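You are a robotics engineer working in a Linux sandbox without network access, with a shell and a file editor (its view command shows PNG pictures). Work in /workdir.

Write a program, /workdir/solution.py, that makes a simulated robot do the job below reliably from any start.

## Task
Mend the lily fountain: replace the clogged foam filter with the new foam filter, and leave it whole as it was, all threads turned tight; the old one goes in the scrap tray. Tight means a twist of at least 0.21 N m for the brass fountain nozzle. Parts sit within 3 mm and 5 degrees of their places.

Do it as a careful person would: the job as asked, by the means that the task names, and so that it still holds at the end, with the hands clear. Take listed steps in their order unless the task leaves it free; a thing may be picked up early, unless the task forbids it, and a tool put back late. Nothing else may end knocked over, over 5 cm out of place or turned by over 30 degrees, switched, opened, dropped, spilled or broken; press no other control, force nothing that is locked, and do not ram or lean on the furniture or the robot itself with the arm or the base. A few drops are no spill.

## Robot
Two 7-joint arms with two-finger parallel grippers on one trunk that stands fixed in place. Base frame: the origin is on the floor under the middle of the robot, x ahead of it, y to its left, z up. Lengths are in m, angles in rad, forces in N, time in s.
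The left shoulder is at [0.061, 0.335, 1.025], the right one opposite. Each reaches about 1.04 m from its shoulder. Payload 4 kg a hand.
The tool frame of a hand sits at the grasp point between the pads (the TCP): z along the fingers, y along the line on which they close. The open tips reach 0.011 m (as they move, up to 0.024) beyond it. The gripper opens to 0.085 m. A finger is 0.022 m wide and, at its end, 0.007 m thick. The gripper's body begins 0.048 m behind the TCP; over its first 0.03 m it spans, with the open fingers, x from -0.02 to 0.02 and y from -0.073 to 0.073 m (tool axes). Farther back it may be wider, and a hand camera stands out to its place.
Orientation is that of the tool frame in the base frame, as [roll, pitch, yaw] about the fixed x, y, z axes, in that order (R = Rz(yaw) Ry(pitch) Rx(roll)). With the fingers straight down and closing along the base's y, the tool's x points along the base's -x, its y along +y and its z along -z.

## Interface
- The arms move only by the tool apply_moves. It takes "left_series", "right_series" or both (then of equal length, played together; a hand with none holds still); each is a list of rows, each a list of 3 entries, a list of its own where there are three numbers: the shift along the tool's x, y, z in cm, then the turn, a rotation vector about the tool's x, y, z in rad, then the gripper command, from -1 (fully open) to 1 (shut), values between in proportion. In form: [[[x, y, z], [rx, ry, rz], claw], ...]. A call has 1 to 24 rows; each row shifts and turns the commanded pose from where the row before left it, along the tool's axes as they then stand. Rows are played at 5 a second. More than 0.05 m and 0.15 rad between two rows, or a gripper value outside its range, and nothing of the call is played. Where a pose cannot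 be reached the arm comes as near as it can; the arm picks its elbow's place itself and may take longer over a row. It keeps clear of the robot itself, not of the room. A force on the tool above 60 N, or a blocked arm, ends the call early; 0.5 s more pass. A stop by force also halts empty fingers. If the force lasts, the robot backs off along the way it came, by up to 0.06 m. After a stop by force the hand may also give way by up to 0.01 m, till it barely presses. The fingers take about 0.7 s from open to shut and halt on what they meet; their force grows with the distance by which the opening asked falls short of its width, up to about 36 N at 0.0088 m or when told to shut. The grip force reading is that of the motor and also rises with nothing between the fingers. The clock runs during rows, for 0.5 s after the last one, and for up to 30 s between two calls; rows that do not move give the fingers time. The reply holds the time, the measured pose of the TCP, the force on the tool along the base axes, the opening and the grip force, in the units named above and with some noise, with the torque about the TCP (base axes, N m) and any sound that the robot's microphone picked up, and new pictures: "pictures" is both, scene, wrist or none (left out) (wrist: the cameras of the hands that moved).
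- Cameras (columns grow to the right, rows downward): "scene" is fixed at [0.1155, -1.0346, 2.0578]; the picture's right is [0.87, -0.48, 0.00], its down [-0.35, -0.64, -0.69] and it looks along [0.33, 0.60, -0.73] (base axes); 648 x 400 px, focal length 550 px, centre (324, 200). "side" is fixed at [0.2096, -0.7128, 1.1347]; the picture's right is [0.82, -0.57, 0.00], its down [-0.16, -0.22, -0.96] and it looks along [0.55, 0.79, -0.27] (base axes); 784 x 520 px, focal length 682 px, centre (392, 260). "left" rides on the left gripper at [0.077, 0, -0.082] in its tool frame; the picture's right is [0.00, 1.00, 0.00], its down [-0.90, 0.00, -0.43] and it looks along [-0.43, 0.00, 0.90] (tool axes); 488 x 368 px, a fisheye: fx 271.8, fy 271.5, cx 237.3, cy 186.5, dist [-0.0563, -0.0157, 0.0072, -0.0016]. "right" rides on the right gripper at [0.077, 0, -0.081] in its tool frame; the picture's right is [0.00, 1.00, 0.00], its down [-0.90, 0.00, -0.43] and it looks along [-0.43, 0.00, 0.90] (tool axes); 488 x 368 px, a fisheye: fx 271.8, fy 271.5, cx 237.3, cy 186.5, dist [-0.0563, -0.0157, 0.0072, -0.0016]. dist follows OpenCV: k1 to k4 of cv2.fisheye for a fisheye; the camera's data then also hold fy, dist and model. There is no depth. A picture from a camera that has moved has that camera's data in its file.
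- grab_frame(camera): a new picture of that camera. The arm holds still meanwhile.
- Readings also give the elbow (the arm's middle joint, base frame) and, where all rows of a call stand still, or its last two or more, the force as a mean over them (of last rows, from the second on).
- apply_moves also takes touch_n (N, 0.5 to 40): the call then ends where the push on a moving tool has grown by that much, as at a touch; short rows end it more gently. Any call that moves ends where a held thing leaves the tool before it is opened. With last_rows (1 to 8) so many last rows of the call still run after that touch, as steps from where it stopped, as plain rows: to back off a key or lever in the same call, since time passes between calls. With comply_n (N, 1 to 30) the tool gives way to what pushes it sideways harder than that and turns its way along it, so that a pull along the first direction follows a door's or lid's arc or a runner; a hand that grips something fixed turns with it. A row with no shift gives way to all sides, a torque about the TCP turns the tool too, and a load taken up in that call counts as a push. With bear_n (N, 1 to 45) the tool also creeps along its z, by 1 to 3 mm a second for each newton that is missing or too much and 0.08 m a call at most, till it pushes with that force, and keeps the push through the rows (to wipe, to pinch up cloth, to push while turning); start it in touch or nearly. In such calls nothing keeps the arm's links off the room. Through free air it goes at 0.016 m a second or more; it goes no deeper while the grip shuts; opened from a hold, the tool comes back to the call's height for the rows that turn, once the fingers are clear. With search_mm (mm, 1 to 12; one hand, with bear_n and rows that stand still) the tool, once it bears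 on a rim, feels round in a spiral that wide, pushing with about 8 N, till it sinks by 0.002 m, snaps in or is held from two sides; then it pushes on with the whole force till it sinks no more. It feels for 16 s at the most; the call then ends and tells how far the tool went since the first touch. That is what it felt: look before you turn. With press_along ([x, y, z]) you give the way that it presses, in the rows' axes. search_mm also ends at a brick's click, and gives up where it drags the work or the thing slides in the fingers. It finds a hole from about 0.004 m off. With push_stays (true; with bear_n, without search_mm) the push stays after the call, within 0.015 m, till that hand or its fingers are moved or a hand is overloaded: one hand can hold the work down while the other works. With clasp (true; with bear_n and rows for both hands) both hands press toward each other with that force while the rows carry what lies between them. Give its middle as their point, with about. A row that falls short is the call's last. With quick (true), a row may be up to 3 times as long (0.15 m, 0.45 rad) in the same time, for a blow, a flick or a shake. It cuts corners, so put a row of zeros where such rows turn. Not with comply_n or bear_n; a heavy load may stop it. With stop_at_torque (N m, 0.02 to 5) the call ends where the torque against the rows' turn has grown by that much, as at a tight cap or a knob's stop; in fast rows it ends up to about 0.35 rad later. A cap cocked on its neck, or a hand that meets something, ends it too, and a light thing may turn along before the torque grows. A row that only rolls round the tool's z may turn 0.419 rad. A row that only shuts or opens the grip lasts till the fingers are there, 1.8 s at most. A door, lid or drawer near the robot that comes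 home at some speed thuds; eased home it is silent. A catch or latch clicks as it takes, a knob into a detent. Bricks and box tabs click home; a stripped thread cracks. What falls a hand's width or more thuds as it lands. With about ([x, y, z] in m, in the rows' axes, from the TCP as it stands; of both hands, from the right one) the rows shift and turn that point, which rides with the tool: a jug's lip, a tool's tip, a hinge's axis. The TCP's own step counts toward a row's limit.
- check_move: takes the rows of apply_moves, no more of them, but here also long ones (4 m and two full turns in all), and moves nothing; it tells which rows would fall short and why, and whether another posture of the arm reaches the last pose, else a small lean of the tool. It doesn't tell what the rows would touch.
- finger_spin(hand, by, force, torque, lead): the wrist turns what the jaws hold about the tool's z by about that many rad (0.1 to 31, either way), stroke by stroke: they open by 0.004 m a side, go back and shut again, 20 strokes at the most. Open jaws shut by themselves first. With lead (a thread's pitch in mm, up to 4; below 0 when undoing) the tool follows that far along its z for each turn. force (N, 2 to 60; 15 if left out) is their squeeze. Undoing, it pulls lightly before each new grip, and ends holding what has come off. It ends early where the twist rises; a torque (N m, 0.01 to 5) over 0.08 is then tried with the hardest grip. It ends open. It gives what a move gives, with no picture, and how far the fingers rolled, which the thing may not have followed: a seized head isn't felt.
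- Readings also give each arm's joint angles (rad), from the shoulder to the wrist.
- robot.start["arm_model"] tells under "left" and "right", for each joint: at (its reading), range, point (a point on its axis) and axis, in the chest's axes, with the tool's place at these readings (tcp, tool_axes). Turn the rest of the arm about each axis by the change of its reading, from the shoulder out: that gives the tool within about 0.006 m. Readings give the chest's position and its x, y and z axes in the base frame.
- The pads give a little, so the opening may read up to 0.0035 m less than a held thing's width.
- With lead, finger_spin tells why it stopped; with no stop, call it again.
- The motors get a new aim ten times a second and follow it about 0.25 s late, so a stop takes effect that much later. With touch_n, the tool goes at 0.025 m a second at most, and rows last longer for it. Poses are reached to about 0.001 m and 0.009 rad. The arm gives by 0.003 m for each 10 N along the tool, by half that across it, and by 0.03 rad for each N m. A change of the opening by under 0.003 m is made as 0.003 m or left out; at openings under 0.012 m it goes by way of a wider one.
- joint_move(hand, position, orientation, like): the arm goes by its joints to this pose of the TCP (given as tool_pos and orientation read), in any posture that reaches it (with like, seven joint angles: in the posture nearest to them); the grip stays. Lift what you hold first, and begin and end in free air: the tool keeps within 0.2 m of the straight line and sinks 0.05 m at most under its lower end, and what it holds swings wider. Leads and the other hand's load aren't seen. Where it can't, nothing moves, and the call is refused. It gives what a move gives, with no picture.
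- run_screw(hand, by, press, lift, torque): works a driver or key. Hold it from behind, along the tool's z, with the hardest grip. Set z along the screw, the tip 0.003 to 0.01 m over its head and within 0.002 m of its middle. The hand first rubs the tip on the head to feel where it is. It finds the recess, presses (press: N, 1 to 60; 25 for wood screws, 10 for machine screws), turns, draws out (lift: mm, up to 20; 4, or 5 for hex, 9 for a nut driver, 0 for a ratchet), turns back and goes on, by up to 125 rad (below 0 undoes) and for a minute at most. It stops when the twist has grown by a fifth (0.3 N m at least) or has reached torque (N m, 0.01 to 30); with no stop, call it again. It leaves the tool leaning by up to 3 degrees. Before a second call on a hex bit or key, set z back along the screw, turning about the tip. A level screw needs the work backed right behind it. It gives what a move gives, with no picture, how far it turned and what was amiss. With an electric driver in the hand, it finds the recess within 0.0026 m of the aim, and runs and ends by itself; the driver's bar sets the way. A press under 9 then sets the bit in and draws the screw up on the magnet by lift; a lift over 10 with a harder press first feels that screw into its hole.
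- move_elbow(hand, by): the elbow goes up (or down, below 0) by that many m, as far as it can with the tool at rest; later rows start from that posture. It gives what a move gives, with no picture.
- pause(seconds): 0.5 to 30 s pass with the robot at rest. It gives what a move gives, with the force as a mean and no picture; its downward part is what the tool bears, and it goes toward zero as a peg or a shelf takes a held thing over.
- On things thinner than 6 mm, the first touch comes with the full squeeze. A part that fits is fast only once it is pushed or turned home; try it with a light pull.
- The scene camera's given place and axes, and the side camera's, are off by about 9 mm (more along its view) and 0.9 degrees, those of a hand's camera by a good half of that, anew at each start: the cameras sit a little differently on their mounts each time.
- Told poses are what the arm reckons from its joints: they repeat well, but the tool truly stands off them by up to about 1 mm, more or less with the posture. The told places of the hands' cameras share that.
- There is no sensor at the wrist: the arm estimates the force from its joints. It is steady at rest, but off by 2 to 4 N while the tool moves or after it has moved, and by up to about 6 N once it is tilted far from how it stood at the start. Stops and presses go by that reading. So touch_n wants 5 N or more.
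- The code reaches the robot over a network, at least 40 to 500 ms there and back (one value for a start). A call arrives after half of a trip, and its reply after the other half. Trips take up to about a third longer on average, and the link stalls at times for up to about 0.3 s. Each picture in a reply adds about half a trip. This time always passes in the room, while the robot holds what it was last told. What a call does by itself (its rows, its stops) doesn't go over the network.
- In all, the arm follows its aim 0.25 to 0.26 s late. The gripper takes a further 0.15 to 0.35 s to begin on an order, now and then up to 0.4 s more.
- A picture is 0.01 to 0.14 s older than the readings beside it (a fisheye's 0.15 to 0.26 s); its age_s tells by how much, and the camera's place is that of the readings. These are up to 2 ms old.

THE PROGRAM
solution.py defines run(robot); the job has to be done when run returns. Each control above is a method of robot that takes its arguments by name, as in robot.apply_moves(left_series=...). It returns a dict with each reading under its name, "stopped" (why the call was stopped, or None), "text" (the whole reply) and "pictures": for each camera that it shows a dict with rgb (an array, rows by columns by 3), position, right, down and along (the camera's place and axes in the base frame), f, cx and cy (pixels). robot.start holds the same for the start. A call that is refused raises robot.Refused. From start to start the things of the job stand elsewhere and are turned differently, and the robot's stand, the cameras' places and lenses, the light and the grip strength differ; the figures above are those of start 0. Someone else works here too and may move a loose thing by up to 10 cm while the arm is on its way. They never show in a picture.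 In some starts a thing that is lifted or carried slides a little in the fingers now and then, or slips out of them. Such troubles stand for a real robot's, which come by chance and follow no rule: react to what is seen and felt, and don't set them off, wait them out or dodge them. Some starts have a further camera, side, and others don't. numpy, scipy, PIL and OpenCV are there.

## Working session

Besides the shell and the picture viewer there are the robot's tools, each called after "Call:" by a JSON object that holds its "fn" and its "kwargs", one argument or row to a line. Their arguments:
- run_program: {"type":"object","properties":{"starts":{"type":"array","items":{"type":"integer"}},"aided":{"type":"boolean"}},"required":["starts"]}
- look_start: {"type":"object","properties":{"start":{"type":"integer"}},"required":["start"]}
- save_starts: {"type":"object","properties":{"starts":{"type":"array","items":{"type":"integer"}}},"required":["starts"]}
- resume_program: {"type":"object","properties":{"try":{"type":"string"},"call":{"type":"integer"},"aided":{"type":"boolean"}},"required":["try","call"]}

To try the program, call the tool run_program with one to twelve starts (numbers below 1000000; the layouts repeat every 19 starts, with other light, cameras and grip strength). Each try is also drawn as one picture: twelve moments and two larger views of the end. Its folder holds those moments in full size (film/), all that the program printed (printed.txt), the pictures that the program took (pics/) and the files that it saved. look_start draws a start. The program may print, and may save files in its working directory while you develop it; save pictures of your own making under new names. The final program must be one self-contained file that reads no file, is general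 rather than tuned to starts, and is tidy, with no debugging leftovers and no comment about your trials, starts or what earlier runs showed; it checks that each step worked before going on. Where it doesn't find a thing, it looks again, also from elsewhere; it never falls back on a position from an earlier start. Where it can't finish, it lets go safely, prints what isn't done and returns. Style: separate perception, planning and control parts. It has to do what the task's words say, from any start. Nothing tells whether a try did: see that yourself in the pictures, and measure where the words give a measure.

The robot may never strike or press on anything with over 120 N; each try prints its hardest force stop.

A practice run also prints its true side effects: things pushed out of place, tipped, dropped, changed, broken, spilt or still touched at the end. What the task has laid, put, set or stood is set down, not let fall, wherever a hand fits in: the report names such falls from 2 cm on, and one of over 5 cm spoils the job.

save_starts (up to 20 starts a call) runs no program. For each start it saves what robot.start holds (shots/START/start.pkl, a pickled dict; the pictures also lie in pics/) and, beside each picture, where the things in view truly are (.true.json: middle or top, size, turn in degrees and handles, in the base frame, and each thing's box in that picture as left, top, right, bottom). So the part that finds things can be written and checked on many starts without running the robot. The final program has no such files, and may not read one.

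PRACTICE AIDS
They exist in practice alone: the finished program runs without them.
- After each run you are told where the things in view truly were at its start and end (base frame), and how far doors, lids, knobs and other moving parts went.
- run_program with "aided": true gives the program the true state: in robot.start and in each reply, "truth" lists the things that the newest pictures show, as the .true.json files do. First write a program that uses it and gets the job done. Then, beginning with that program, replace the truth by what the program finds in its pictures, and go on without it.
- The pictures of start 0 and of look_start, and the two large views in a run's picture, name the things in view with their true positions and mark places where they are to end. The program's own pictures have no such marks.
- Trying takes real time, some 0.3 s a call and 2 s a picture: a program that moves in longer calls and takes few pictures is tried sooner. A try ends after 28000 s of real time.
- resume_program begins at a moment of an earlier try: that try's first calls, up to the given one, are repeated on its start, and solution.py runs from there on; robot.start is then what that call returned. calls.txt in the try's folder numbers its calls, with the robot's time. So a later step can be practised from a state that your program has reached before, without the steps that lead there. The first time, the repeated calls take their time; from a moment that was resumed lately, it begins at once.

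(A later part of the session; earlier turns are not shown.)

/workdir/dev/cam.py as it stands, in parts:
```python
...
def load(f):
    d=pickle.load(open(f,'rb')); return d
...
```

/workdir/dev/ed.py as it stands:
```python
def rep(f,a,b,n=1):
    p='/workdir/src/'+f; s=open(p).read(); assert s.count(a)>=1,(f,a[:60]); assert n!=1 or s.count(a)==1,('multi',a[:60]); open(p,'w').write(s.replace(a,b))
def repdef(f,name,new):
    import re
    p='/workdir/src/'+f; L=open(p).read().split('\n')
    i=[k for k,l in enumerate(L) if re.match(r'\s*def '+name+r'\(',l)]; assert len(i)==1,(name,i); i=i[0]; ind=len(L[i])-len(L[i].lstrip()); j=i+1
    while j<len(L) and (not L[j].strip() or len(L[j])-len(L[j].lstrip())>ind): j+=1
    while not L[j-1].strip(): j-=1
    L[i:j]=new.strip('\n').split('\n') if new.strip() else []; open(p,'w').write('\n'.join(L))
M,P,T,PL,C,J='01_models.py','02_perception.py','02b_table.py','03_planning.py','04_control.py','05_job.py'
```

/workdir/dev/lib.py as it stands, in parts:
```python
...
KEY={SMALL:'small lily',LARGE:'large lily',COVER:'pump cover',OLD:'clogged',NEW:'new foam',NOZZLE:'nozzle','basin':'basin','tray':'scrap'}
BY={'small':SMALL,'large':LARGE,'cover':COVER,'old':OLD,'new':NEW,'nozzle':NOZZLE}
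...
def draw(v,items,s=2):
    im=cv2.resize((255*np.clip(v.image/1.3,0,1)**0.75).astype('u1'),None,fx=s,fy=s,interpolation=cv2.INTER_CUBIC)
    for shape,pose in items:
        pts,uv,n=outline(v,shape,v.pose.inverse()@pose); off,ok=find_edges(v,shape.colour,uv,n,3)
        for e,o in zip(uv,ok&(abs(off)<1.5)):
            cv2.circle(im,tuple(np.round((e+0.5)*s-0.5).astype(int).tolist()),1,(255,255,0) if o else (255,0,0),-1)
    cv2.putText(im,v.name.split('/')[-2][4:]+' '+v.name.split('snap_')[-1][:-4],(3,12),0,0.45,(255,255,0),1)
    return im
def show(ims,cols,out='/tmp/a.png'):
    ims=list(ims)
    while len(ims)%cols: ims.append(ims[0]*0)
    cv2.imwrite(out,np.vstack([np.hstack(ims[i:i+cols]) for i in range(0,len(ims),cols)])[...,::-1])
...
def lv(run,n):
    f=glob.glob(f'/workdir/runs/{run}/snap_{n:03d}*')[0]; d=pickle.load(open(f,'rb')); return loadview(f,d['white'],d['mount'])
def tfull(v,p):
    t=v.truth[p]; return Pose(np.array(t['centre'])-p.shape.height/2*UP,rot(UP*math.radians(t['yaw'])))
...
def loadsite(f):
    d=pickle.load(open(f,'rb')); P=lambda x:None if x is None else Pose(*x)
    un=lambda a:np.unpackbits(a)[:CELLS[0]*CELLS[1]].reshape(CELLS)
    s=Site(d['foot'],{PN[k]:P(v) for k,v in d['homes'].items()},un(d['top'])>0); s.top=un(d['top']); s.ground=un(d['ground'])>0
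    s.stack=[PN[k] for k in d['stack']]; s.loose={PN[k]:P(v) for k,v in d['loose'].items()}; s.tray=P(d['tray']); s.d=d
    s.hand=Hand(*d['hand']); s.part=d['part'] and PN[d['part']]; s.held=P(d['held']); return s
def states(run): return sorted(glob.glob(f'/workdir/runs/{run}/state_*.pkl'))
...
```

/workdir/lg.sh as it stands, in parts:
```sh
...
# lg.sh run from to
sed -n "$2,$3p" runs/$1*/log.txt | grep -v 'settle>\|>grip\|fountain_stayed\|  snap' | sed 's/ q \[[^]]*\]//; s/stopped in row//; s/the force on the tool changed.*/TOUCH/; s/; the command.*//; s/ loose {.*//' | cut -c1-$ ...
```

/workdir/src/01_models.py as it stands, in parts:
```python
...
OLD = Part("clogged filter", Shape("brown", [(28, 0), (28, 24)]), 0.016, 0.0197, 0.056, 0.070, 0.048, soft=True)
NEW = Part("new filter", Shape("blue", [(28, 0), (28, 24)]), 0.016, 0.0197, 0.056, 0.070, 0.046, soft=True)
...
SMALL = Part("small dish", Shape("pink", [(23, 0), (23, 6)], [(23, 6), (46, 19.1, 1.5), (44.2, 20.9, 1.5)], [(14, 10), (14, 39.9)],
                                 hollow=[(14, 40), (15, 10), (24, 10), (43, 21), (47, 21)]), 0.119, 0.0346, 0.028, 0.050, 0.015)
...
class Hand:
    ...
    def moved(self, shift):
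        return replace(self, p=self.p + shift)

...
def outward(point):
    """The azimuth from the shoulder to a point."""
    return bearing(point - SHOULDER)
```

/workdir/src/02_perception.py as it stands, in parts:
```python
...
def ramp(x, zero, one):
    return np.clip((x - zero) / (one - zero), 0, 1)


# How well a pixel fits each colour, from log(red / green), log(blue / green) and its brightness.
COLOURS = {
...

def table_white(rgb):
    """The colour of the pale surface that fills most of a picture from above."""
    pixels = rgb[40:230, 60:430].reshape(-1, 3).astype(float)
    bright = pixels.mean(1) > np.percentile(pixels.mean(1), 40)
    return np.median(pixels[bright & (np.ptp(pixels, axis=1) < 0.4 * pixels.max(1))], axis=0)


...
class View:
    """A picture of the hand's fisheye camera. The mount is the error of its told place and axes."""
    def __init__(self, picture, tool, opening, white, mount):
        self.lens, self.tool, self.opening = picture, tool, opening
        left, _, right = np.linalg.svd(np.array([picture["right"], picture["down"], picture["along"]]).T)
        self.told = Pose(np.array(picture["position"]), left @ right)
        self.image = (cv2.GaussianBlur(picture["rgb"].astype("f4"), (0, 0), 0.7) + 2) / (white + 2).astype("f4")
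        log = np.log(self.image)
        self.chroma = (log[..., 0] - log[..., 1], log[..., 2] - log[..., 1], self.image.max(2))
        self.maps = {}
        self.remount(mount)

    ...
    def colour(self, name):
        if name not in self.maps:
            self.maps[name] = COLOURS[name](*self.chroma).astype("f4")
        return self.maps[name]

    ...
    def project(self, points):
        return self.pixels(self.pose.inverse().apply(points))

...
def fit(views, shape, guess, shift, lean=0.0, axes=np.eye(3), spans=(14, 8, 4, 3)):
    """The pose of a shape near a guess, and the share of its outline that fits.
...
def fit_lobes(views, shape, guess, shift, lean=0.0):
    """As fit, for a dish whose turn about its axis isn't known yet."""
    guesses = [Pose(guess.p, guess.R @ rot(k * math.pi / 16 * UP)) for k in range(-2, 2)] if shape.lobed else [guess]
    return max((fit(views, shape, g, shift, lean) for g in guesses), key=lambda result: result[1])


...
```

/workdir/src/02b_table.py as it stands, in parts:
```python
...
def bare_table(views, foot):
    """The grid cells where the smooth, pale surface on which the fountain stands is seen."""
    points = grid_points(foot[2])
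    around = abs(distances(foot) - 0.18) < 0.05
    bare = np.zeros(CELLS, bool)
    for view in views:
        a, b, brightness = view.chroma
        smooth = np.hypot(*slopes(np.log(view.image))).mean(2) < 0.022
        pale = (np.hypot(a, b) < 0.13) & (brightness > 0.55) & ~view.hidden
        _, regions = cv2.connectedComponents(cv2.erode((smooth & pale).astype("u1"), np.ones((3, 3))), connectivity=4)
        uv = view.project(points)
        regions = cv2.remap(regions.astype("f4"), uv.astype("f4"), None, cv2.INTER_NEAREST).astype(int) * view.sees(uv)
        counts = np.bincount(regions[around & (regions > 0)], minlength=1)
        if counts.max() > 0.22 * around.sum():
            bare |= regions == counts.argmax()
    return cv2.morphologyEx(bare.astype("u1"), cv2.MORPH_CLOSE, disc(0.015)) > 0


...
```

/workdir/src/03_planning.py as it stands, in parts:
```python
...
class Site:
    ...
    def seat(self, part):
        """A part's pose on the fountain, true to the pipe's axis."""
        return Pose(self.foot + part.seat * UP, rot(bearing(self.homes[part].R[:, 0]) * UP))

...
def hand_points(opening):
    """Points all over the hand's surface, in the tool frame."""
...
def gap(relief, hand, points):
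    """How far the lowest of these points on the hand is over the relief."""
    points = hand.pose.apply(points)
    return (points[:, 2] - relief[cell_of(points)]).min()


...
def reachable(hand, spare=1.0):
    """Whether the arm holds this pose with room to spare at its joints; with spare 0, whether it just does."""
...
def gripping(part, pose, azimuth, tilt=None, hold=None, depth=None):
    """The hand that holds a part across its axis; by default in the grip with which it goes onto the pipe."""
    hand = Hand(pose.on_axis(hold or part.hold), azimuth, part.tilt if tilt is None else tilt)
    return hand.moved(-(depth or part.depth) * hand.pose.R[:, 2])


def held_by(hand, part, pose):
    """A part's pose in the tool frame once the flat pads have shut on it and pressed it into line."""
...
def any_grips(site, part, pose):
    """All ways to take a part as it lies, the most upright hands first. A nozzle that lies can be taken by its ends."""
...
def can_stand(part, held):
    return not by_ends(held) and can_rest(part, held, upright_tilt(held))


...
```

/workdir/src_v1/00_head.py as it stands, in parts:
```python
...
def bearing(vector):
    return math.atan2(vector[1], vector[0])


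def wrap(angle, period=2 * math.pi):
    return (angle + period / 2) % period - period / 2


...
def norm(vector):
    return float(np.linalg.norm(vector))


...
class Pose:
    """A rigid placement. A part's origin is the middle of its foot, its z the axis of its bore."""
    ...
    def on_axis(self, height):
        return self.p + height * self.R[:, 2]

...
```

View /tmp/a.png

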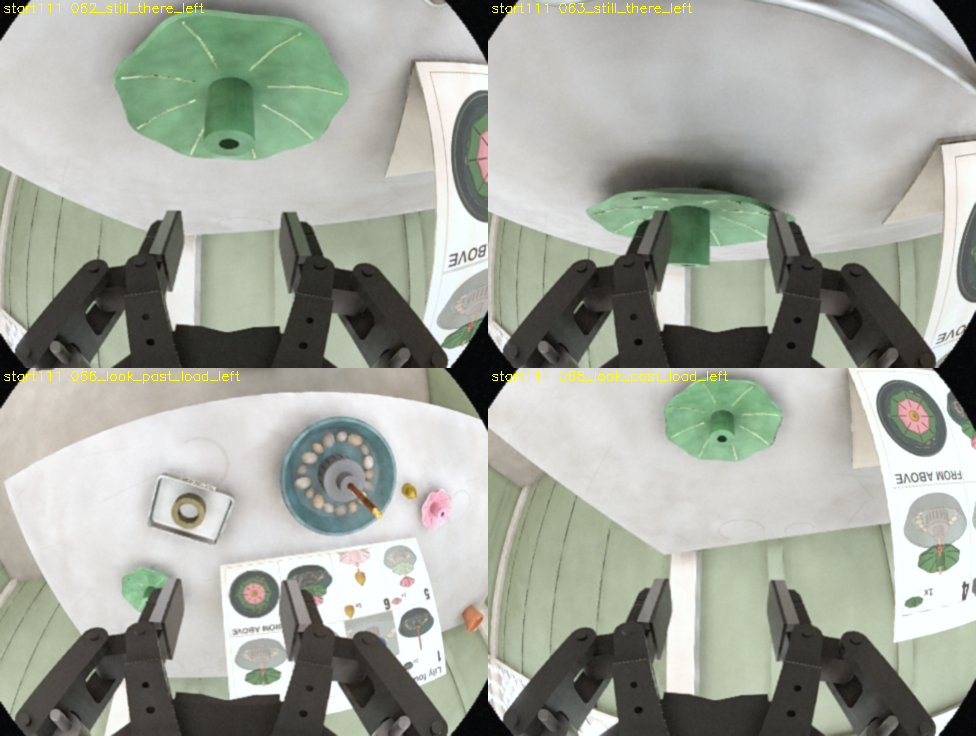

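```bash
cd /workdir; f(){ sed -n "$2,$3p" runs/015_start$1/log.txt | grep -v 'fountain_stayed\|in near\|settle' | sed 's/ q \[[^]]*\]//; s/stopped in row//; s/the force on the tool changed.*/TOUCH/; s/; the command.*//; s/loose.*//' | cut -c1-${4:-170}; }; n=$(grep -n "small dish doesn" runs/015_start104/log.txt | head -1 | cut -d: -f1); f 104 $((n-45)) $((n+75)) 150 | grep -v 'take_stock\|travel>\|look_past'
```

```text
#272 452s creep>follow 1 12 [0.6874, 0.1004, 0.959] F [1.2, 0.3, -0.8] w 0.0268 34.5 
#273 453s creep>follow 1 12 [0.688, 0.0996, 0.9593] F [0.5, 1.0, -1.1] w 0.0268 35.0 
#274 459s lower>shift 22 6 [0.6878, 0.0992, 0.8574] F [0.5, 0.0, 1.3] w 0.0268 34.8  22 : TOUCH
#275 460s let_go>grip 1 [0.6878, 0.0992, 0.8573] F [0.3, 0.0, 1.1] w 0.0373 0.1 
#276 461s put_on>shift 4 [0.6871, 0.0995, 0.9181] F [0.7, 1.2, 0.5] w 0.0373 0.1 
#277 463s reach_over_pipe>grip 1 [0.6874, 0.0994, 0.9171] F [0.4, 0.9, 0.6] w 0.0504 0.1 
   snap 60 reach_over_pipe
     fit in check_seated: sup 0.96 d [ 0.  -0.4  0.7]
  =step STEP call 280 hold None stack ['new f', 'pump ', 'large'] 
   snap 61 still_there
     fit in still_there: sup 0.46 d [-0.6  0.2  0. ]
  =still_there small dish True 
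#284 472s creep>follow 2 12 [0.5555, -0.0181, 0.8095] F [0.8, 1.3, -0.3] w 0.0504 0.1 
#285 474s lower>shift 8 7 [0.5551, -0.0188, 0.7794] F [0.2, -0.5, -0.2] w 0.0504 0.0 
   snap 62 still_there
     fit in still_there: sup 0.74 d [-3.4  0.4  0. ]
  =still_there small dish True 
#288 476s pick_up>shift 2 [0.5515, -0.0181, 0.7798] F [1.3, 0.3, 0.2] w 0.0504 0.1 
#289 478s close_on>grip 1 [0.5516, -0.0183, 0.7799] F [1.2, 0.1, 0.1] w 0.0268 34.8 
#290 479s pick_up>shift 2 [0.5507, -0.0179, 0.7951] F [0.8, 0.3, -1.3] w 0.0268 34.6 
   snap 63 check_load
  =check_load small dish held [23.6  0.3 32.5] tilt 0.73 
  =step STEP call 292 hold small dish stack ['new f', 'pump ', 'large'] 
   snap 64 check_load
  =check_load small dish held [22.9  0.4 34.2] tilt 0.74 
#296 487s creep>follow 1 12 [0.688, 0.0978, 0.9553] F [0.5, 0.6, 0.6] w 0.0268 34.8 
#297 488s creep>follow 1 12 [0.688, 0.0977, 0.9559] F [0.6, 0.9, 0.1] w 0.0268 35.4 
#298 491s lower>shift 13 6 [0.6889, 0.0986, 0.8986] F [-0.8, 1.2, 4.4] w 0.0268 34.8 
#299 492s let_go>grip 1 [0.6889, 0.0986, 0.8984] F [-0.3, 1.0, 0.8] w 0.0373 0.0 
#300 494s put_on>shift 3 [0.6884, 0.0981, 0.9559] F [0.7, 0.4, 0.4] w 0.0373 0.1 
#301 495s reach_over_pipe>grip 1 [0.6887, 0.0982, 0.9561] F [1.0, 0.2, 0.4] w 0.05 0.0 
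   snap 65 reach_over_pipe
     fit in check_seated: sup 0.15 d [ 0.  -0.2 -0.2]
  !step Failure("the small dish doesn't sit right")
  =step STEP call 313 hold None stack ['new f', 'pump ', 'large'] 
     find_part in search: [([667.0, 100.0, 863.0], 0.93, 0.45), ([799.0, 13.0, 776.0], 2.96, 0.34), ([794.0, 96.0, 745.0], 0.15, 0.31)]
     find_part in inspect: [([696.0, 107.0, 872.0], 1.66, 0.3), ([719.0, 77.0, 802.0], 2.58, 0.29), ([654.0, 102.0, 910.0], 1.8, 0.24)]
  =inspect small dish False guess  final 
     find_part in inspect: [([763.0, 7.0, 865.0], 0.11, 0.06)]
  =inspect small dish False guess  final 
     find_part in search: [([689.0, 102.0, 849.0], 0.29, 0.28), ([649.0, 83.0, 902.0], 1.43, 0.24)]
     find_part in inspect: [([693.0, 105.0, 875.0], 1.6, 0.29)]
  =inspect small dish False guess  final 
     find_part in inspect: [([692.0, 103.0, 834.0], 0.3, 0.36), ([700.0, 101.0, 885.0], 2.86, 0.32), ([704.0, 80.0, 757.0], 0.63, 0.17)]
  =inspect small dish False guess  final 
   snap 87 reach_over_pipe
     fit in check_seated: sup 0.88 d [ 0.1 -0.6  0.4]
#371 602s creep>follow 5 12 [0.6878, 0.101, 0.894] F [-0.4, 0.5, 2.4] w 0.05 0.3  4 : TOUCH
#372 603s creep>shift 3 [0.6881, 0.1006, 0.9523] F [0.7, -0.1, 0.9] w 0.05 0.1 
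  !step Failure('something is in the way of the hand')
  =step STEP call 381 hold None stack ['new f', 'pump ', 'large'] 
```

```bash
cd /workdir; cat > /tmp/v.py <<'E'
exec(open('dev/lib.py').read())
s=loadsite([f for f in states('015_start104') if '280' in f][0])
p=s.loose[SMALL]
ims=[]
for n,q in ((61,p),(65,s.seat(SMALL)),(67,s.seat(SMALL))):
    v=lv('015_start104',n); ims.append(draw(v,[(SMALL.shape,q)],1))
    if n==65:
        c=cv2.cvtColor((v.colour('pink')*255).astype('u1'),cv2.COLOR_GRAY2RGB); uv=v.project(q.on_axis(0.02)+np.array([0,0.03,0])); u,w=uv.astype(int); print([round(float(x[w,u]),2) for x in v.chroma],v.white)
ims.append(c); show(ims,2)
E
python3 /tmp/v.py; grep -h 'calibrate' runs/015_start104/log.txt | cut -c1-150;  grep 'small' runs/015_start104/log.txt | grep -v STEP | head -6 | cut -c1-120; grep -h -A1 'reach_over_pipe$' runs/015_start104/log.txt | grep -c .
```

```text
[0.36, 0.14, 1.0] [251. 241. 221.]
  =calibrate mount [ 3.4 -1.  -1.   3.6  6.4  0.3] foot [696.  103.5 736.7]  sup 0.61
  =calibrate mount [-0.2 -2.4 -4.4  4.6  8.1  1.7] foot [692.4 100.6 739.2]  sup 0.62
  =calibrate mount [-0.3 -2.2 -4.5  4.9  7.6  2.1] foot [692.3 100.5 739.6]  sup 0.63
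  =check_load small dish held [23.4  0.  34.2] tilt 0.75 
  =check_load small dish held [21.4 -0.1 37.1] tilt 0.72 
  =check_load small dish held [20.7 -0.2 38.3] tilt 0.70 
  =record small dish [560.2 -19.6 737.9] 
  =still_there small dish True 
  =still_there small dish True 
41
```

View /tmp/a.png

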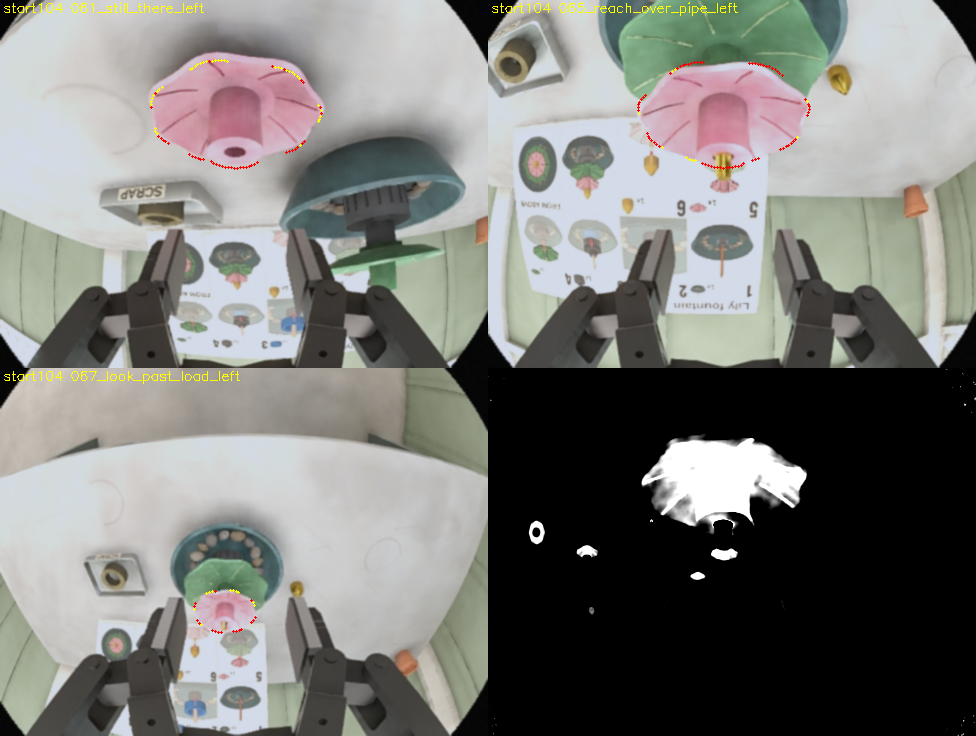

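```bash
cd /workdir; for d in runs/01[345]_*; do python3 - "$d" <<'E'
import pickle,glob,sys
f=sorted(glob.glob(sys.argv[1]+'/snap_005*'))
if f: print(sys.argv[1][5:].replace('start',''),pickle.load(open(f[0],'rb'))['white'].astype(int),end='; ')
E
done; echo; cat > /tmp/v.py <<'E'
exec(open('dev/lib.py').read())
v=lv('015_start104',65); rgb=v.lens['rgb']
for (u,w) in ((160,110),(170,125),(185,145),(300,135),(315,100),(235,155),(235,120),(200,80),(140,60),(140,140),(400,100),(100,200),(60,100)): print((u,w),rgb[w,u],[round(float(x[w,u]),2) for x in v.chroma])
ims=[lv('015_start104',n).lens['rgb'] for n in (65,67)]
show(ims,2)
E
python3 /tmp/v.py
```

```text
013_0 [197 189 167]; 013_10 [151 142 128]; 013_11 [163 147 122]; 013_12 [201 191 184]; 013_2 [152 145 138]; 013_3 [140 130 116]; 013_4 [216 205 188]; 013_5 [176 163 147]; 013_6 [147 130 112]; 013_7 [153 151 139]; 013_8 [187 168 142]; 013_9 [177 173 162]; 014_0 [197 188 166]; 014_10 [151 142 127]; 014_11 [163 147 122]; 014_12 [201 191 185]; 014_17 [164 153 133]; 014_3 [140 129 116]; 014_4 [216 205 188]; 014_5 [176 163 147]; 014_6 [147 130 113]; 014_7 [153 151 139]; 014_8 [187 168 142]; 014_9 [176 173 161]; 015_101 [229 221 205]; 015_103 [185 177 167]; 015_104 [251 241 221]; 015_106 [186 172 151]; 015_108 [139 131 119]; 015_109 [209 200 185]; 015_110 [160 147 131]; 015_111 [199 182 161]; 015_113 [162 159 156]; 015_96 [213 201 177]; 015_97 [189 174 152]; 015_99 [205 208 185]; 
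(160, 110) [255 185 187] [0.28, 0.09, 1.01]
(170, 125) [255 194 198] [0.23, 0.11, 1.01]
(185, 145) [255 195 200] [0.23, 0.11, 1.02]
(300, 135) [233 136 148] [0.43, 0.16, 0.95]
(315, 100) [255 210 218] [0.16, 0.12, 1.02]
(235, 155) [255 224 104] [0.18, -0.75, 0.99]
(235, 120) [240 132 143] [0.55, 0.17, 0.96]
(200, 80) [226 108 134] [0.63, 0.27, 0.92]
(140, 60) [121 174 111] [-0.4, -0.35, 0.73]
(140, 140) [255 255 255] [-0.04, 0.09, 1.15]
(400, 100) [247 239 218] [-0.01, -0.0, 0.99]
(100, 200) [255 255 248] [-0.04, 0.05, 1.1]
(60, 100) [252 238 215] [0.02, -0.01, 1.01]
```

View /tmp/a.png

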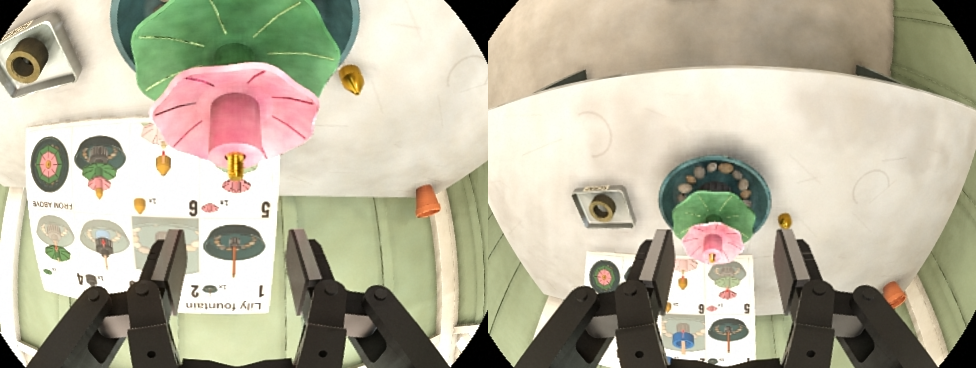

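Call:
{"fn": "save_starts", "kwargs": {
  "starts": [200,201,202,203,204,205,206,207,208,209,210,211,212,213,214,215,216,217,218,219]
}}

```text
shots/200: start.pkl, pics/000_scene.true.json, pics/000_right.true.json, pics/000_left.true.json, pics/000_side.true.json
shots/201: start.pkl, pics/000_scene.true.json, pics/000_right.true.json, pics/000_left.true.json, pics/000_side.true.json
shots/202: start.pkl, pics/000_scene.true.json, pics/000_right.true.json, pics/000_left.true.json, pics/000_side.true.json
shots/203: start.pkl, pics/000_scene.true.json, pics/000_right.true.json, pics/000_left.true.json, pics/000_side.true.json
shots/204: start.pkl, pics/000_scene.true.json, pics/000_right.true.json, pics/000_left.true.json, pics/000_side.true.json
shots/205: start.pkl, pics/000_scene.true.json, pics/000_right.true.json, pics/000_left.true.json, pics/000_side.true.json
shots/206: start.pkl, pics/000_scene.true.json, pics/000_right.true.json, pics/000_left.true.json, pics/000_side.true.json
shots/207: start.pkl, pics/000_scene.true.json, pics/000_right.true.json, pics/000_left.true.json, pics/000_side.true.json
shots/208: start.pkl, pics/000_scene.true.json, pics/000_right.true.json, pics/000_left.true.json, pics/000_side.true.json
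shots/209: start.pkl, pics/000_scene.true.json, pics/000_right.true.json, pics/000_left.true.json, pics/000_side.true.json
shots/210: start.pkl, pics/000_scene.true.json, pics/000_right.true.json, pics/000_left.true.json, pics/000_side.true.json
shots/211: start.pkl, pics/000_scene.true.json, pics/000_right.true.json, pics/000_left.true.json, pics/000_side.true.json
shots/212: start.pkl, pics/000_scene.true.json, pics/000_right.true.json, pics/000_left.true.json, pics/000_side.true.json
shots/213: start.pkl, pics/000_scene.true.json, pics/000_right.true.json, pics/000_left.true.json, pics/000_side.true.json
shots/214: start.pkl, pics/000_scene.true.json, pics/000_right.true.json, pics/000_left.true.json, pics/000_side.true.json
shots/215: start.pkl, pics/000_scene.true.json, pics/000_right.true.json, pics/000_left.true.json, pics/000_side.true.json
shots/216: start.pkl, pics/000_scene.true.json, pics/000_right.true.json, pics/000_left.true.json, pics/000_side.true.json
shots/217: start.pkl, pics/000_scene.true.json, pics/000_right.true.json, pics/000_left.true.json, pics/000_side.true.json
shots/218: start.pkl, pics/000_scene.true.json, pics/000_right.true.json, pics/000_left.true.json, pics/000_side.true.json
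shots/219: start.pkl, pics/000_scene.true.json, pics/000_right.true.json, pics/000_left.true.json, pics/000_side.true.json
```

Call:
{"fn": "save_starts", "kwargs": {
  "starts": [220,221,222,223,224,225,226,227,228,229,230,231,232,233,234,235,236,237,238,239]
}}

```text
shots/220: start.pkl, pics/000_scene.true.json, pics/000_right.true.json, pics/000_left.true.json, pics/000_side.true.json
shots/221: start.pkl, pics/000_scene.true.json, pics/000_right.true.json, pics/000_left.true.json, pics/000_side.true.json
shots/222: start.pkl, pics/000_scene.true.json, pics/000_right.true.json, pics/000_left.true.json, pics/000_side.true.json
shots/223: start.pkl, pics/000_scene.true.json, pics/000_right.true.json, pics/000_left.true.json, pics/000_side.true.json
shots/224: start.pkl, pics/000_scene.true.json, pics/000_right.true.json, pics/000_left.true.json, pics/000_side.true.json
shots/225: start.pkl, pics/000_scene.true.json, pics/000_right.true.json, pics/000_left.true.json, pics/000_side.true.json
shots/226: start.pkl, pics/000_scene.true.json, pics/000_right.true.json, pics/000_left.true.json, pics/000_side.true.json
shots/227: start.pkl, pics/000_scene.true.json, pics/000_right.true.json, pics/000_left.true.json, pics/000_side.true.json
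shots/228: start.pkl, pics/000_scene.true.json, pics/000_right.true.json, pics/000_left.true.json, pics/000_side.true.json
shots/229: start.pkl, pics/000_scene.true.json, pics/000_right.true.json, pics/000_left.true.json, pics/000_side.true.json
shots/230: start.pkl, pics/000_scene.true.json, pics/000_right.true.json, pics/000_left.true.json, pics/000_side.true.json
shots/231: start.pkl, pics/000_scene.true.json, pics/000_right.true.json, pics/000_left.true.json, pics/000_side.true.json
shots/232: start.pkl, pics/000_scene.true.json, pics/000_right.true.json, pics/000_left.true.json, pics/000_side.true.json
shots/233: start.pkl, pics/000_scene.true.json, pics/000_right.true.json, pics/000_left.true.json, pics/000_side.true.json
shots/234: start.pkl, pics/000_scene.true.json, pics/000_right.true.json, pics/000_left.true.json, pics/000_side.true.json
shots/235: start.pkl, pics/000_scene.true.json, pics/000_right.true.json, pics/000_left.true.json, pics/000_side.true.json
shots/236: start.pkl, pics/000_scene.true.json, pics/000_right.true.json, pics/000_left.true.json, pics/000_side.true.json
shots/237: start.pkl, pics/000_scene.true.json, pics/000_right.true.json, pics/000_left.true.json, pics/000_side.true.json
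shots/238: start.pkl, pics/000_scene.true.json, pics/000_right.true.json, pics/000_left.true.json, pics/000_side.true.json
shots/239: start.pkl, pics/000_scene.true.json, pics/000_right.true.json, pics/000_left.true.json, pics/000_side.true.json
```

```bash
cd /workdir; cat > /tmp/v.py <<'E'
exec(open('dev/lib.py').read())
R=[]
for f in glob.glob('shots/*/start.pkl'):
    k=int(f.split('/')[1]); rgb=pickle.load(open(f,'rb'))['pictures']['left']['rgb']; R.append((table_white(rgb),k,rgb))
R.sort(key=lambda r:r[0][0]); print(len(R)); print('; '.join(f'{k} {w.astype(int)}' for w,k,_ in R[:6]+R[-12:]))
print('r/g',np.percentile([w[0]/w[1] for w,_,_ in R],[0,50,100])*100,'b/g',np.percentile([w[2]/w[1] for w,_,_ in R],[0,50,100])*100)
ims=[]
for w,k,rgb in R[:2]+R[-4:]:
    im=rgb.copy(); cv2.putText(im,str(k),(3,14),0,0.5,(255,255,0),1); ims.append(im)
show(ims,3)
E
python3 /tmp/v.py
```

```text
59
203 [130 116  97]; 201 [131 120 108]; 1 [136 127 109]; 2 [139 131 124]; 209 [142 136 120]; 13 [144 139 122]; 237 [203 188 162]; 221 [203 200 197]; 233 [204 188 164]; 12 [204 193 186]; 4 [206 194 178]; 223 [210 193 172]; 236 [212 204 189]; 205 [214 206 179]; 16 [214 195 173]; 14 [220 203 181]; 228 [229 217 194]; 225 [231 215 192]
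r/g [ 98.5 106.  113.8] b/g [82.3 89.2 98.5]
```

View /tmp/a.png

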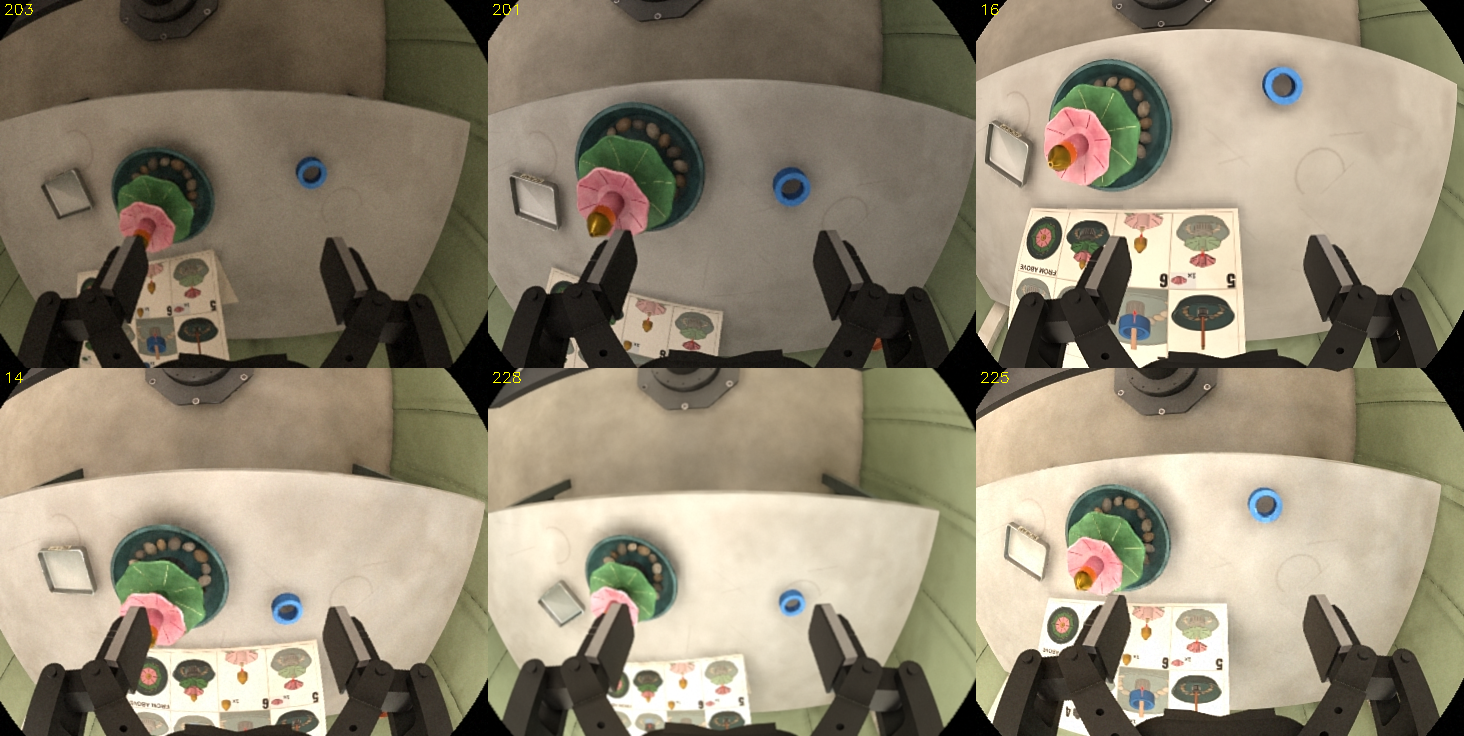

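```bash
cd /workdir; cat > /tmp/e3.py <<'E'
exec(open('dev/ed.py').read())
s=open('src/02_perception.py').read()
i=s.index('# How well a pixel'); j=s.index('def table_white')
s=s[:i]+'''# How well a pixel fits each colour, from log(red / green), log(blue / green), its brightness
# and whether its red alone is overexposed, which washes out pink.
COLOURS = {
    "blue": lambda a, b, v, glare: ramp(a, -0.2, -0.35) * ramp(b, 0.2, 0.33),
    "teal": lambda a, b, v, glare: ramp(a, -0.1, -0.22) * ramp(abs(b - 0.02), 0.2, 0.13),
    "green": lambda a, b, v, glare: ramp(a, -0.17, -0.3) * ramp(b, -0.12, -0.22),
    "pink": lambda a, b, v, glare: np.maximum(ramp(a, 0.15, 0.3) * ramp(b, -0.08, 0.0), glare * ramp(b, 0.03, 0.07)),
    "brass": lambda a, b, v, glare: ramp(b, -0.35, -0.6) * ramp(a, 0.0, 0.1) * ramp(v, 0.08, 0.14),
    "brown": lambda a, b, v, glare: ramp(abs(a - 0.1), 0.16, 0.09) * ramp(abs(b + 0.52), 0.26, 0.17),
    "black": lambda a, b, v, glare: ramp(np.hypot(a, b + 0.03), 0.22, 0.13) * ramp(v, 0.7, 0.2),
}


'''+s[j:]
open('src/02_perception.py','w').write(s)
rep(P,'''        self.image = (cv2.GaussianBlur(picture["rgb"].astype("f4"), (0, 0), 0.7) + 2) / (white + 2).astype("f4")
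        log = np.log(self.image)
        self.chroma = (log[..., 0] - log[..., 1], log[..., 2] - log[..., 1], self.image.max(2))
''','''        rgb = cv2.GaussianBlur(picture["rgb"].astype("f4"), (0, 0), 0.7)
        self.image = (rgb + 2) / (white + 2).astype("f4")
        log, glare = np.log(self.image), ramp(rgb[..., 0], 238, 248) * ramp(rgb[..., 0] - rgb[..., 1], 5, 12)
        self.chroma = (log[..., 0] - log[..., 1], log[..., 2] - log[..., 1], self.image.max(2), glare)
''')
rep(T,'a, b, brightness = view.chroma','a, b, brightness, _ = view.chroma')
E
python3 /tmp/e3.py; cat > dev/glare.py <<'E'
exec(open('dev/lib.py').read())
import os,re
def gained(f,target):
    d=pickle.load(open(f,'rb')); w=d['white']; g=1 if target is None else target/w[0]
    pic=dict(d['pic']); pic['rgb']=np.clip(pic['rgb']*g,0,255).astype('u1'); r=d['rep']
    v=View(pic,Pose(np.array(r['left_tool_pos']),Rotation.from_euler('xyz',r['left_orientation']).as_matrix()),r['left_gripper_width'],np.minimum(w*g,255),d['mount']); v.name=f
    v.truth={k:t for k in KEY for t in d['truth'] or [] if KEY[k] in t['name']}; return v
if __name__=='__main__':
  new=dict(COLOURS); part=BY[sys.argv[1]]
  for mode in ('old','new')[0 if part is SMALL else 1:]:
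    COLOURS['pink']=new['pink'] if mode=='new' else (lambda a,b,v,g:ramp(a, 0.15, 0.3) * ramp(b, -0.08, 0.0))
    for target in (None,230,250,275):
        out=[]
        for run in ('014_start0','014_start3','014_start7','014_start10','014_start12','014_start17'):
            L=open(f'runs/{run}/log.txt').read().split('\n'); last=None
            for l in L:
                if l.startswith('   snap'): last=int(l.split()[1])
                if re.match(r'  =(still_there|check_load|record) '+part.name,l) and last>9:
                    v=gained(glob.glob(f'runs/{run}/snap_{last:03d}*')[0],target)
                    if part not in v.truth or v.truth[part]['tilt']>2: continue
                    t=tfull(v,part); g=t.moved(np.array([0.001,-0.001,0]))
                    ref=fit_lobes([gained(v.name,None)],part.shape,g,(0.005,0.005,0))[0]
                    p,s=fit([v],part.shape,ref.moved(np.array([0.001,-0.001,0])),(0.005,0.005,0))
                    out.append((s,norm(p.p-ref.p)*1000,abs(math.degrees(wrap(bearing(p.R[:,0])-bearing(ref.R[:,0]))))))
        o=np.array(out); print(part.name,mode,target,len(o),'sup min/med %.2f %.2f'%(o[:,0].min(),np.median(o[:,0])),'err med/max %.1f %.1f'%(np.median(o[:,1]),o[:,1].max()),'yaw %.1f'%o[:,2].max())
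E
python3 dev/glare.py small; for p in large cover nozzle new old; do python3 dev/glare.py $p; done
```

```text
small dish old None 48 sup min/med 0.56 0.81 err med/max 0.0 0.2 yaw 5.7
small dish old 230 48 sup min/med 0.29 0.71 err med/max 0.0 4.1 yaw 7.7
small dish old 250 48 sup min/med 0.22 0.66 err med/max 0.1 4.5 yaw 9.4
small dish old 275 48 sup min/med 0.15 0.60 err med/max 0.2 4.6 yaw 6.8
small dish new None 48 sup min/med 0.56 0.80 err med/max 0.0 0.2 yaw 5.7
small dish new 230 48 sup min/med 0.53 0.78 err med/max 0.1 0.3 yaw 6.7
small dish new 250 48 sup min/med 0.48 0.77 err med/max 0.1 0.3 yaw 5.9
small dish new 275 48 sup min/med 0.41 0.72 err med/max 0.1 0.7 yaw 9.9
large dish new None 50 sup min/med 0.42 0.92 err med/max 0.0 0.2 yaw 0.7
large dish new 230 50 sup min/med 0.44 0.91 err med/max 0.0 0.4 yaw 0.6
large dish new 250 50 sup min/med 0.44 0.92 err med/max 0.0 0.4 yaw 0.6
large dish new 275 50 sup min/med 0.45 0.86 err med/max 0.0 0.7 yaw 1.0
pump cover new None 47 sup min/med 0.36 0.77 err med/max 0.0 0.1 yaw 0.0
pump cover new 230 47 sup min/med 0.37 0.78 err med/max 0.0 0.1 yaw 0.0
pump cover new 250 47 sup min/med 0.36 0.78 err med/max 0.0 0.1 yaw 0.0
pump cover new 275 47 sup min/med 0.26 0.77 err med/max 0.0 0.3 yaw 0.0
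nozzle new None 42 sup min/med 0.55 0.83 err med/max 0.0 0.1 yaw 0.0
nozzle new 230 42 sup min/med 0.57 0.82 err med/max 0.0 0.1 yaw 0.0
nozzle new 250 42 sup min/med 0.59 0.79 err med/max 0.0 0.1 yaw 0.0
nozzle new 275 42 sup min/med 0.57 0.82 err med/max 0.0 0.2 yaw 0.0
new filter new None 29 sup min/med 0.37 0.93 err med/max 0.0 4.6 yaw 0.0
new filter new 230 29 sup min/med 0.37 0.93 err med/max 0.0 3.4 yaw 0.0
new filter new 250 29 sup min/med 0.37 0.93 err med/max 0.0 3.2 yaw 0.0
new filter new 275 29 sup min/med 0.37 0.78 err med/max 0.0 3.3 yaw 0.0
clogged filter new None 17 sup min/med 0.47 0.76 err med/max 0.0 0.4 yaw 0.0
clogged filter new 230 17 sup min/med 0.50 0.76 err med/max 0.0 0.5 yaw 0.0
clogged filter new 250 17 sup min/med 0.49 0.78 err med/max 0.0 0.6 yaw 0.0
clogged filter new 275 17 sup min/med 0.50 0.80 err med/max 0.1 0.6 yaw 0.0
```

```bash
cd /workdir; cat > /tmp/v.py <<'E'
exec(open('dev/lib.py').read())
for run,tag,part in (('015_start106','181',OLD),('015_start97','217',NEW),('015_start111','221',NEW)):
    s=loadsite([f for f in states(run) if tag in f][0]); p=s.loose[part]
    print(run,(p.on_axis(0.012)-s.foot)*1000,round(p.lean,2),'along',round(wrap(bearing(p.R[:,2])-outward(s.foot)),2))
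    for h in list(any_grips(s,part,p))[:40:3]:
        held=held_by(h,part,p); print('  sw %.2f tilt %.2f'%(h.azimuth-outward(s.foot),h.tilt),'centre in tool',held.on_axis(0.012)*1000,'stand',can_stand(part,held))
    relief=s.relief(0.003,part)
    for az in (bearing(p.R[:,2])+k*math.pi for k in range(-1,3)):
        if -0.1<az-outward(s.foot)<4.4: print('   sw %.2f'%(az-outward(s.foot)),[(round(t,2),round(float(gap(relief,gripping(part,p,az,t),hand_points(part.opening)))*1000),reachable(gripping(part,p,az,t))) for t in (-0.9,-0.65,-0.4,0.5,0.65,0.78)])
E
python3 /tmp/v.py
```

```text
015_start106 [-0.3  5.3 45.8] 0.49 along 2.08
  sw 2.08 tilt -0.52 centre in tool [-0.3 -0.  29.7] stand True
  sw 2.08 tilt -0.65 centre in tool [-1.2 -0.  24.6] stand True
  sw 2.08 tilt -0.78 centre in tool [-2.2 -0.  24.4] stand True
  sw 2.08 tilt -0.91 centre in tool [-3.1 -0.  24. ] stand True
   sw 2.08 [(-0.9, 23, np.True_), (-0.65, -5, np.True_), (-0.4, -23, np.True_), (0.5, -64, np.True_), (0.65, -61, np.True_), (0.78, 16, False)]
015_start97 [-1.3 -0.1 40.6] 0.17 along -2.6
  sw 3.20 tilt -0.52 centre in tool [-4.6 -0.  28.8] stand True
  sw 1.70 tilt -0.65 centre in tool [-8.3 -0.  26.5] stand True
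  sw 2.45 tilt -0.65 centre in tool [-7.1  0.  27.5] stand True
  sw 3.20 tilt -0.65 centre in tool [-6.1  0.  28.1] stand True
  sw 3.95 tilt -0.65 centre in tool [-6.   0.  28.2] stand True
  sw 0.45 tilt 0.65 centre in tool [ 3.6 -0.  23.8] stand True
  sw 0.70 tilt 0.65 centre in tool [ 3.6 -0.  23.8] stand True
  sw 0.20 tilt 0.65 centre in tool [ 3.6 -0.  23.8] stand True
  sw 0.95 tilt 0.65 centre in tool [ 3.7 -0.  23.8] stand True
  sw 1.20 tilt 0.65 centre in tool [ 3.8  0.  23.7] stand True
  sw 1.45 tilt 0.65 centre in tool [ 4.   0.  23.6] stand True
  sw 0.45 tilt 0.78 centre in tool [ 4.4 -0.  23.3] stand True
  sw 0.70 tilt 0.78 centre in tool [ 4.4  0.  23.3] stand True
  sw 0.20 tilt 0.78 centre in tool [ 4.5  0.  23.3] stand True
   sw 0.55 [(-0.9, -150, False), (-0.65, -104, False), (-0.4, -63, False), (0.5, -26, np.True_), (0.65, 19, np.True_), (0.78, 19, np.True_)]
   sw 3.69 [(-0.9, 13, np.True_), (-0.65, -6, np.True_), (-0.4, -63, np.True_), (0.5, -152, False), (0.65, -180, False), (0.78, -198, False)]
015_start111 [ 4.7 43.9 45.4] 0.4 along 2.08
  sw 5.22 tilt 0.26 centre in tool [-1.1  0.  14.9] stand True
  sw 2.08 tilt -0.39 centre in tool [ 0.1  0.  29.7] stand True
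  sw 2.08 tilt -0.52 centre in tool [-1.6  0.  29.6] stand True
  sw 2.08 tilt -0.65 centre in tool [-3.2  0.  29.3] stand True
  sw 2.08 tilt -0.78 centre in tool [-4.7  0.  28.8] stand True
  sw 2.08 tilt -0.91 centre in tool [-6.2  0.  28.1] stand True
   sw 2.08 [(-0.9, 12, np.True_), (-0.65, 23, np.True_), (-0.4, -8, np.True_), (0.5, -81, np.True_), (0.65, -88, np.True_), (0.78, -95, np.True_)]
```

```bash
cd /workdir; for d in runs/01[45]_start*; do n=$(grep -n 'STEP.*hold new filter' $d/log.txt | tail -1 | cut -d: -f1); [ -n "$n" ] && echo "${d:5} $(sed -n "$n,$((n+30))p" $d/log.txt | awk '/let_go/{exit} /lower>shift/{printf "%s %s %s|%s %s %s w%s %s; ",$6,$7,$8,$10,$11,$12,$14,$15}' | tr -d '[],' | sed 's/0\.\([0-9][0-9][0-9]\)/\1/g') $(sed -n "$n,$((n+40))p" $d/log.txt | grep -m1 'in check_seated' | cut -c27-)"; done | cut -c1-250
```

```text
014_start0 6204 -0288 8233|-1.4 1.3 1.5 w0477 2.9; 6207 -0285 8039|-1.8 0.5 -0.4 w0544 23.5; 6208 -0284 7794|0.4 3.3 1.7 w0548 25.8;  sup 0.89 d [ 0.   0.3 -0.1]
014_start10 6504 1707 8235|2.1 1.0 -0.1 w0473 3.9; 6511 1714 8059|0.4 0.6 0.0 w0544 30.6; 6533 1709 7809|4.2 -0.8 2.5 w0551 36.5;  sup 0.90 d [ 0.  -0.2  1.1]
014_start12 5742 153 8242|1.3 -0.3 1.7 w0468 3.4; 5744 1525 8063|-0.4 -1.7 1.1 w0533 27.5; 5744 1527 7805|1.4 -2.3 2.8 w0541 42.9;  sup 0.92 d [-0.1  0.6 -0.1]
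014_start17 5707 162 824|-0.8 -0.9 0.3 w0467 2.9; 571 1626 8033|1.5 -1.2 -0.6 w0536 32.4; 5711 1627 0.78|3.2 0.1 0.5 w0541 43.8;  sup 0.89 d [ 0.  -0.2  0. ]
014_start3 7067 1346 8236|-0.4 -0.9 2.3 w0473 3.7; 7079 1346 8051|0.2 -1.6 2.3 w0547 28.2; 7073 1349 7807|-1.4 -2.1 3.7 w0556 37.7;  sup 0.90 d [-0.1  0.4 -0.1]
014_start7 5778 1625 8232|0.1 1.2 1.5 w0451 3.6; 5781 163 8047|-0.6 1.5 0.4 w0529 31.8; 578 1628 7799|-0.8 -0.1 2.3 w054 41.4;  sup 0.90 d [ 0.1 -0.5  0.6]
015_start101 7136 1041 8201|0.1 -2.2 1.3 w0468 2.8; 7137 104 8028|0.4 -1.5 0.0 w0536 28.6; 7138 1042 7782|-1.3 -2.1 3.1 w054 34.3;  sup 0.89 d [-0.   0.2 -0.5]
015_start103 5316 1138 8225|-0.3 0.4 0.8 w0468 2.8; 5321 113 8056|-1.1 1.8 0.1 w053 22.6; 5316 1133 7803|-0.6 2.4 3.9 w0538 37.2;  sup 0.88 d [-0.   0.3  0.4]
015_start104 6857 1003 8227|-0.2 0.9 1.7 w0468 3.6; 6862 0998 8069|0.5 2.1 0.7 w0544 25.0; 6872 1002 7993|3.9 -1.2 -1.1 w0553 35.1; 6887 0.1 7835|6.5 -1.6 3.8 w0553 34.7;  sup 0.88 d [ 0.  -0.3  1.4]
015_start108 5922 1669 8231|-0.7 0.9 1.9 w0474 4.9; 592 1674 8069|-0.6 0.6 2.7 w0544 31.8; 5942 1679 7817|3.2 1.8 5.4 w0551 39.7;  sup 0.89 d [ 0.  -0.3  0.6]
015_start109 574 0452 8236|-0.1 -0.4 -0.9 w0469 3.1; 5742 0459 8177|-0.7 -0.1 -2.8 w0539 26.2; 576 0452 7975|3.2 0.0 -2.3 w0539 33.9; 5777 0448 7921|-0.7 1.9 0.9 w0539 33.5;  sup 0.92 d [-0.  -0.1  0.9]
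015_start110 5666 1361 8245|0.0 -0.3 2.4 w0471 3.4; 5672 1357 8057|-0.1 0.9 0.3 w0537 27.8; 5664 1358 7807|-3.6 0.7 3.3 w0543 31.8;  sup 0.84 d [ 0.  -0.1  0.7]
015_start111 4763 2372 7647|-0.5 -1.2 4.0 w0551 44.7;  
015_start113 5537 1967 822|1.5 -1.7 1.1 w0468 3.5; 5536 1966 8068|2.7 -2.3 0.8 w0536 25.9; 5537 1967 7795|1.4 -0.4 0.8 w0544 32.9;  sup 0.87 d [ 0.  -0.2  0.3]
015_start96 6277 1615 8221|-0.3 -0.3 -0.8 w0472 3.9; 628 1607 8063|0.5 0.5 0.8 w0547 31.1; 6282 161 7801|1.8 -1.3 1.5 w0554 42.5;  sup 0.88 d [-0.1  0.9  0.3]
015_start97 7285 1448 8242|-2.7 0.8 0.4 w0472 3.2; 7283 1452 8039|-1.5 1.2 -0.7 w0541 28.0; 7304 1451 7968|0.9 0.7 -0.9 w0548 40.5; 7316 1454 7878|4.0 0.0 9.9 w0548 41.2;  sup 0.58 d [-0.   0.1  9.6]
015_start99 5738 0073 8226|-2.0 -0.2 1.6 w0449 3.9; 5746 0071 8076|-0.1 -1.4 1.0 w053 35.5; 5753 007 7797|1.2 -0.1 5.2 w0538 41.0;  sup 0.88 d [0.  0.2 0. ]
```

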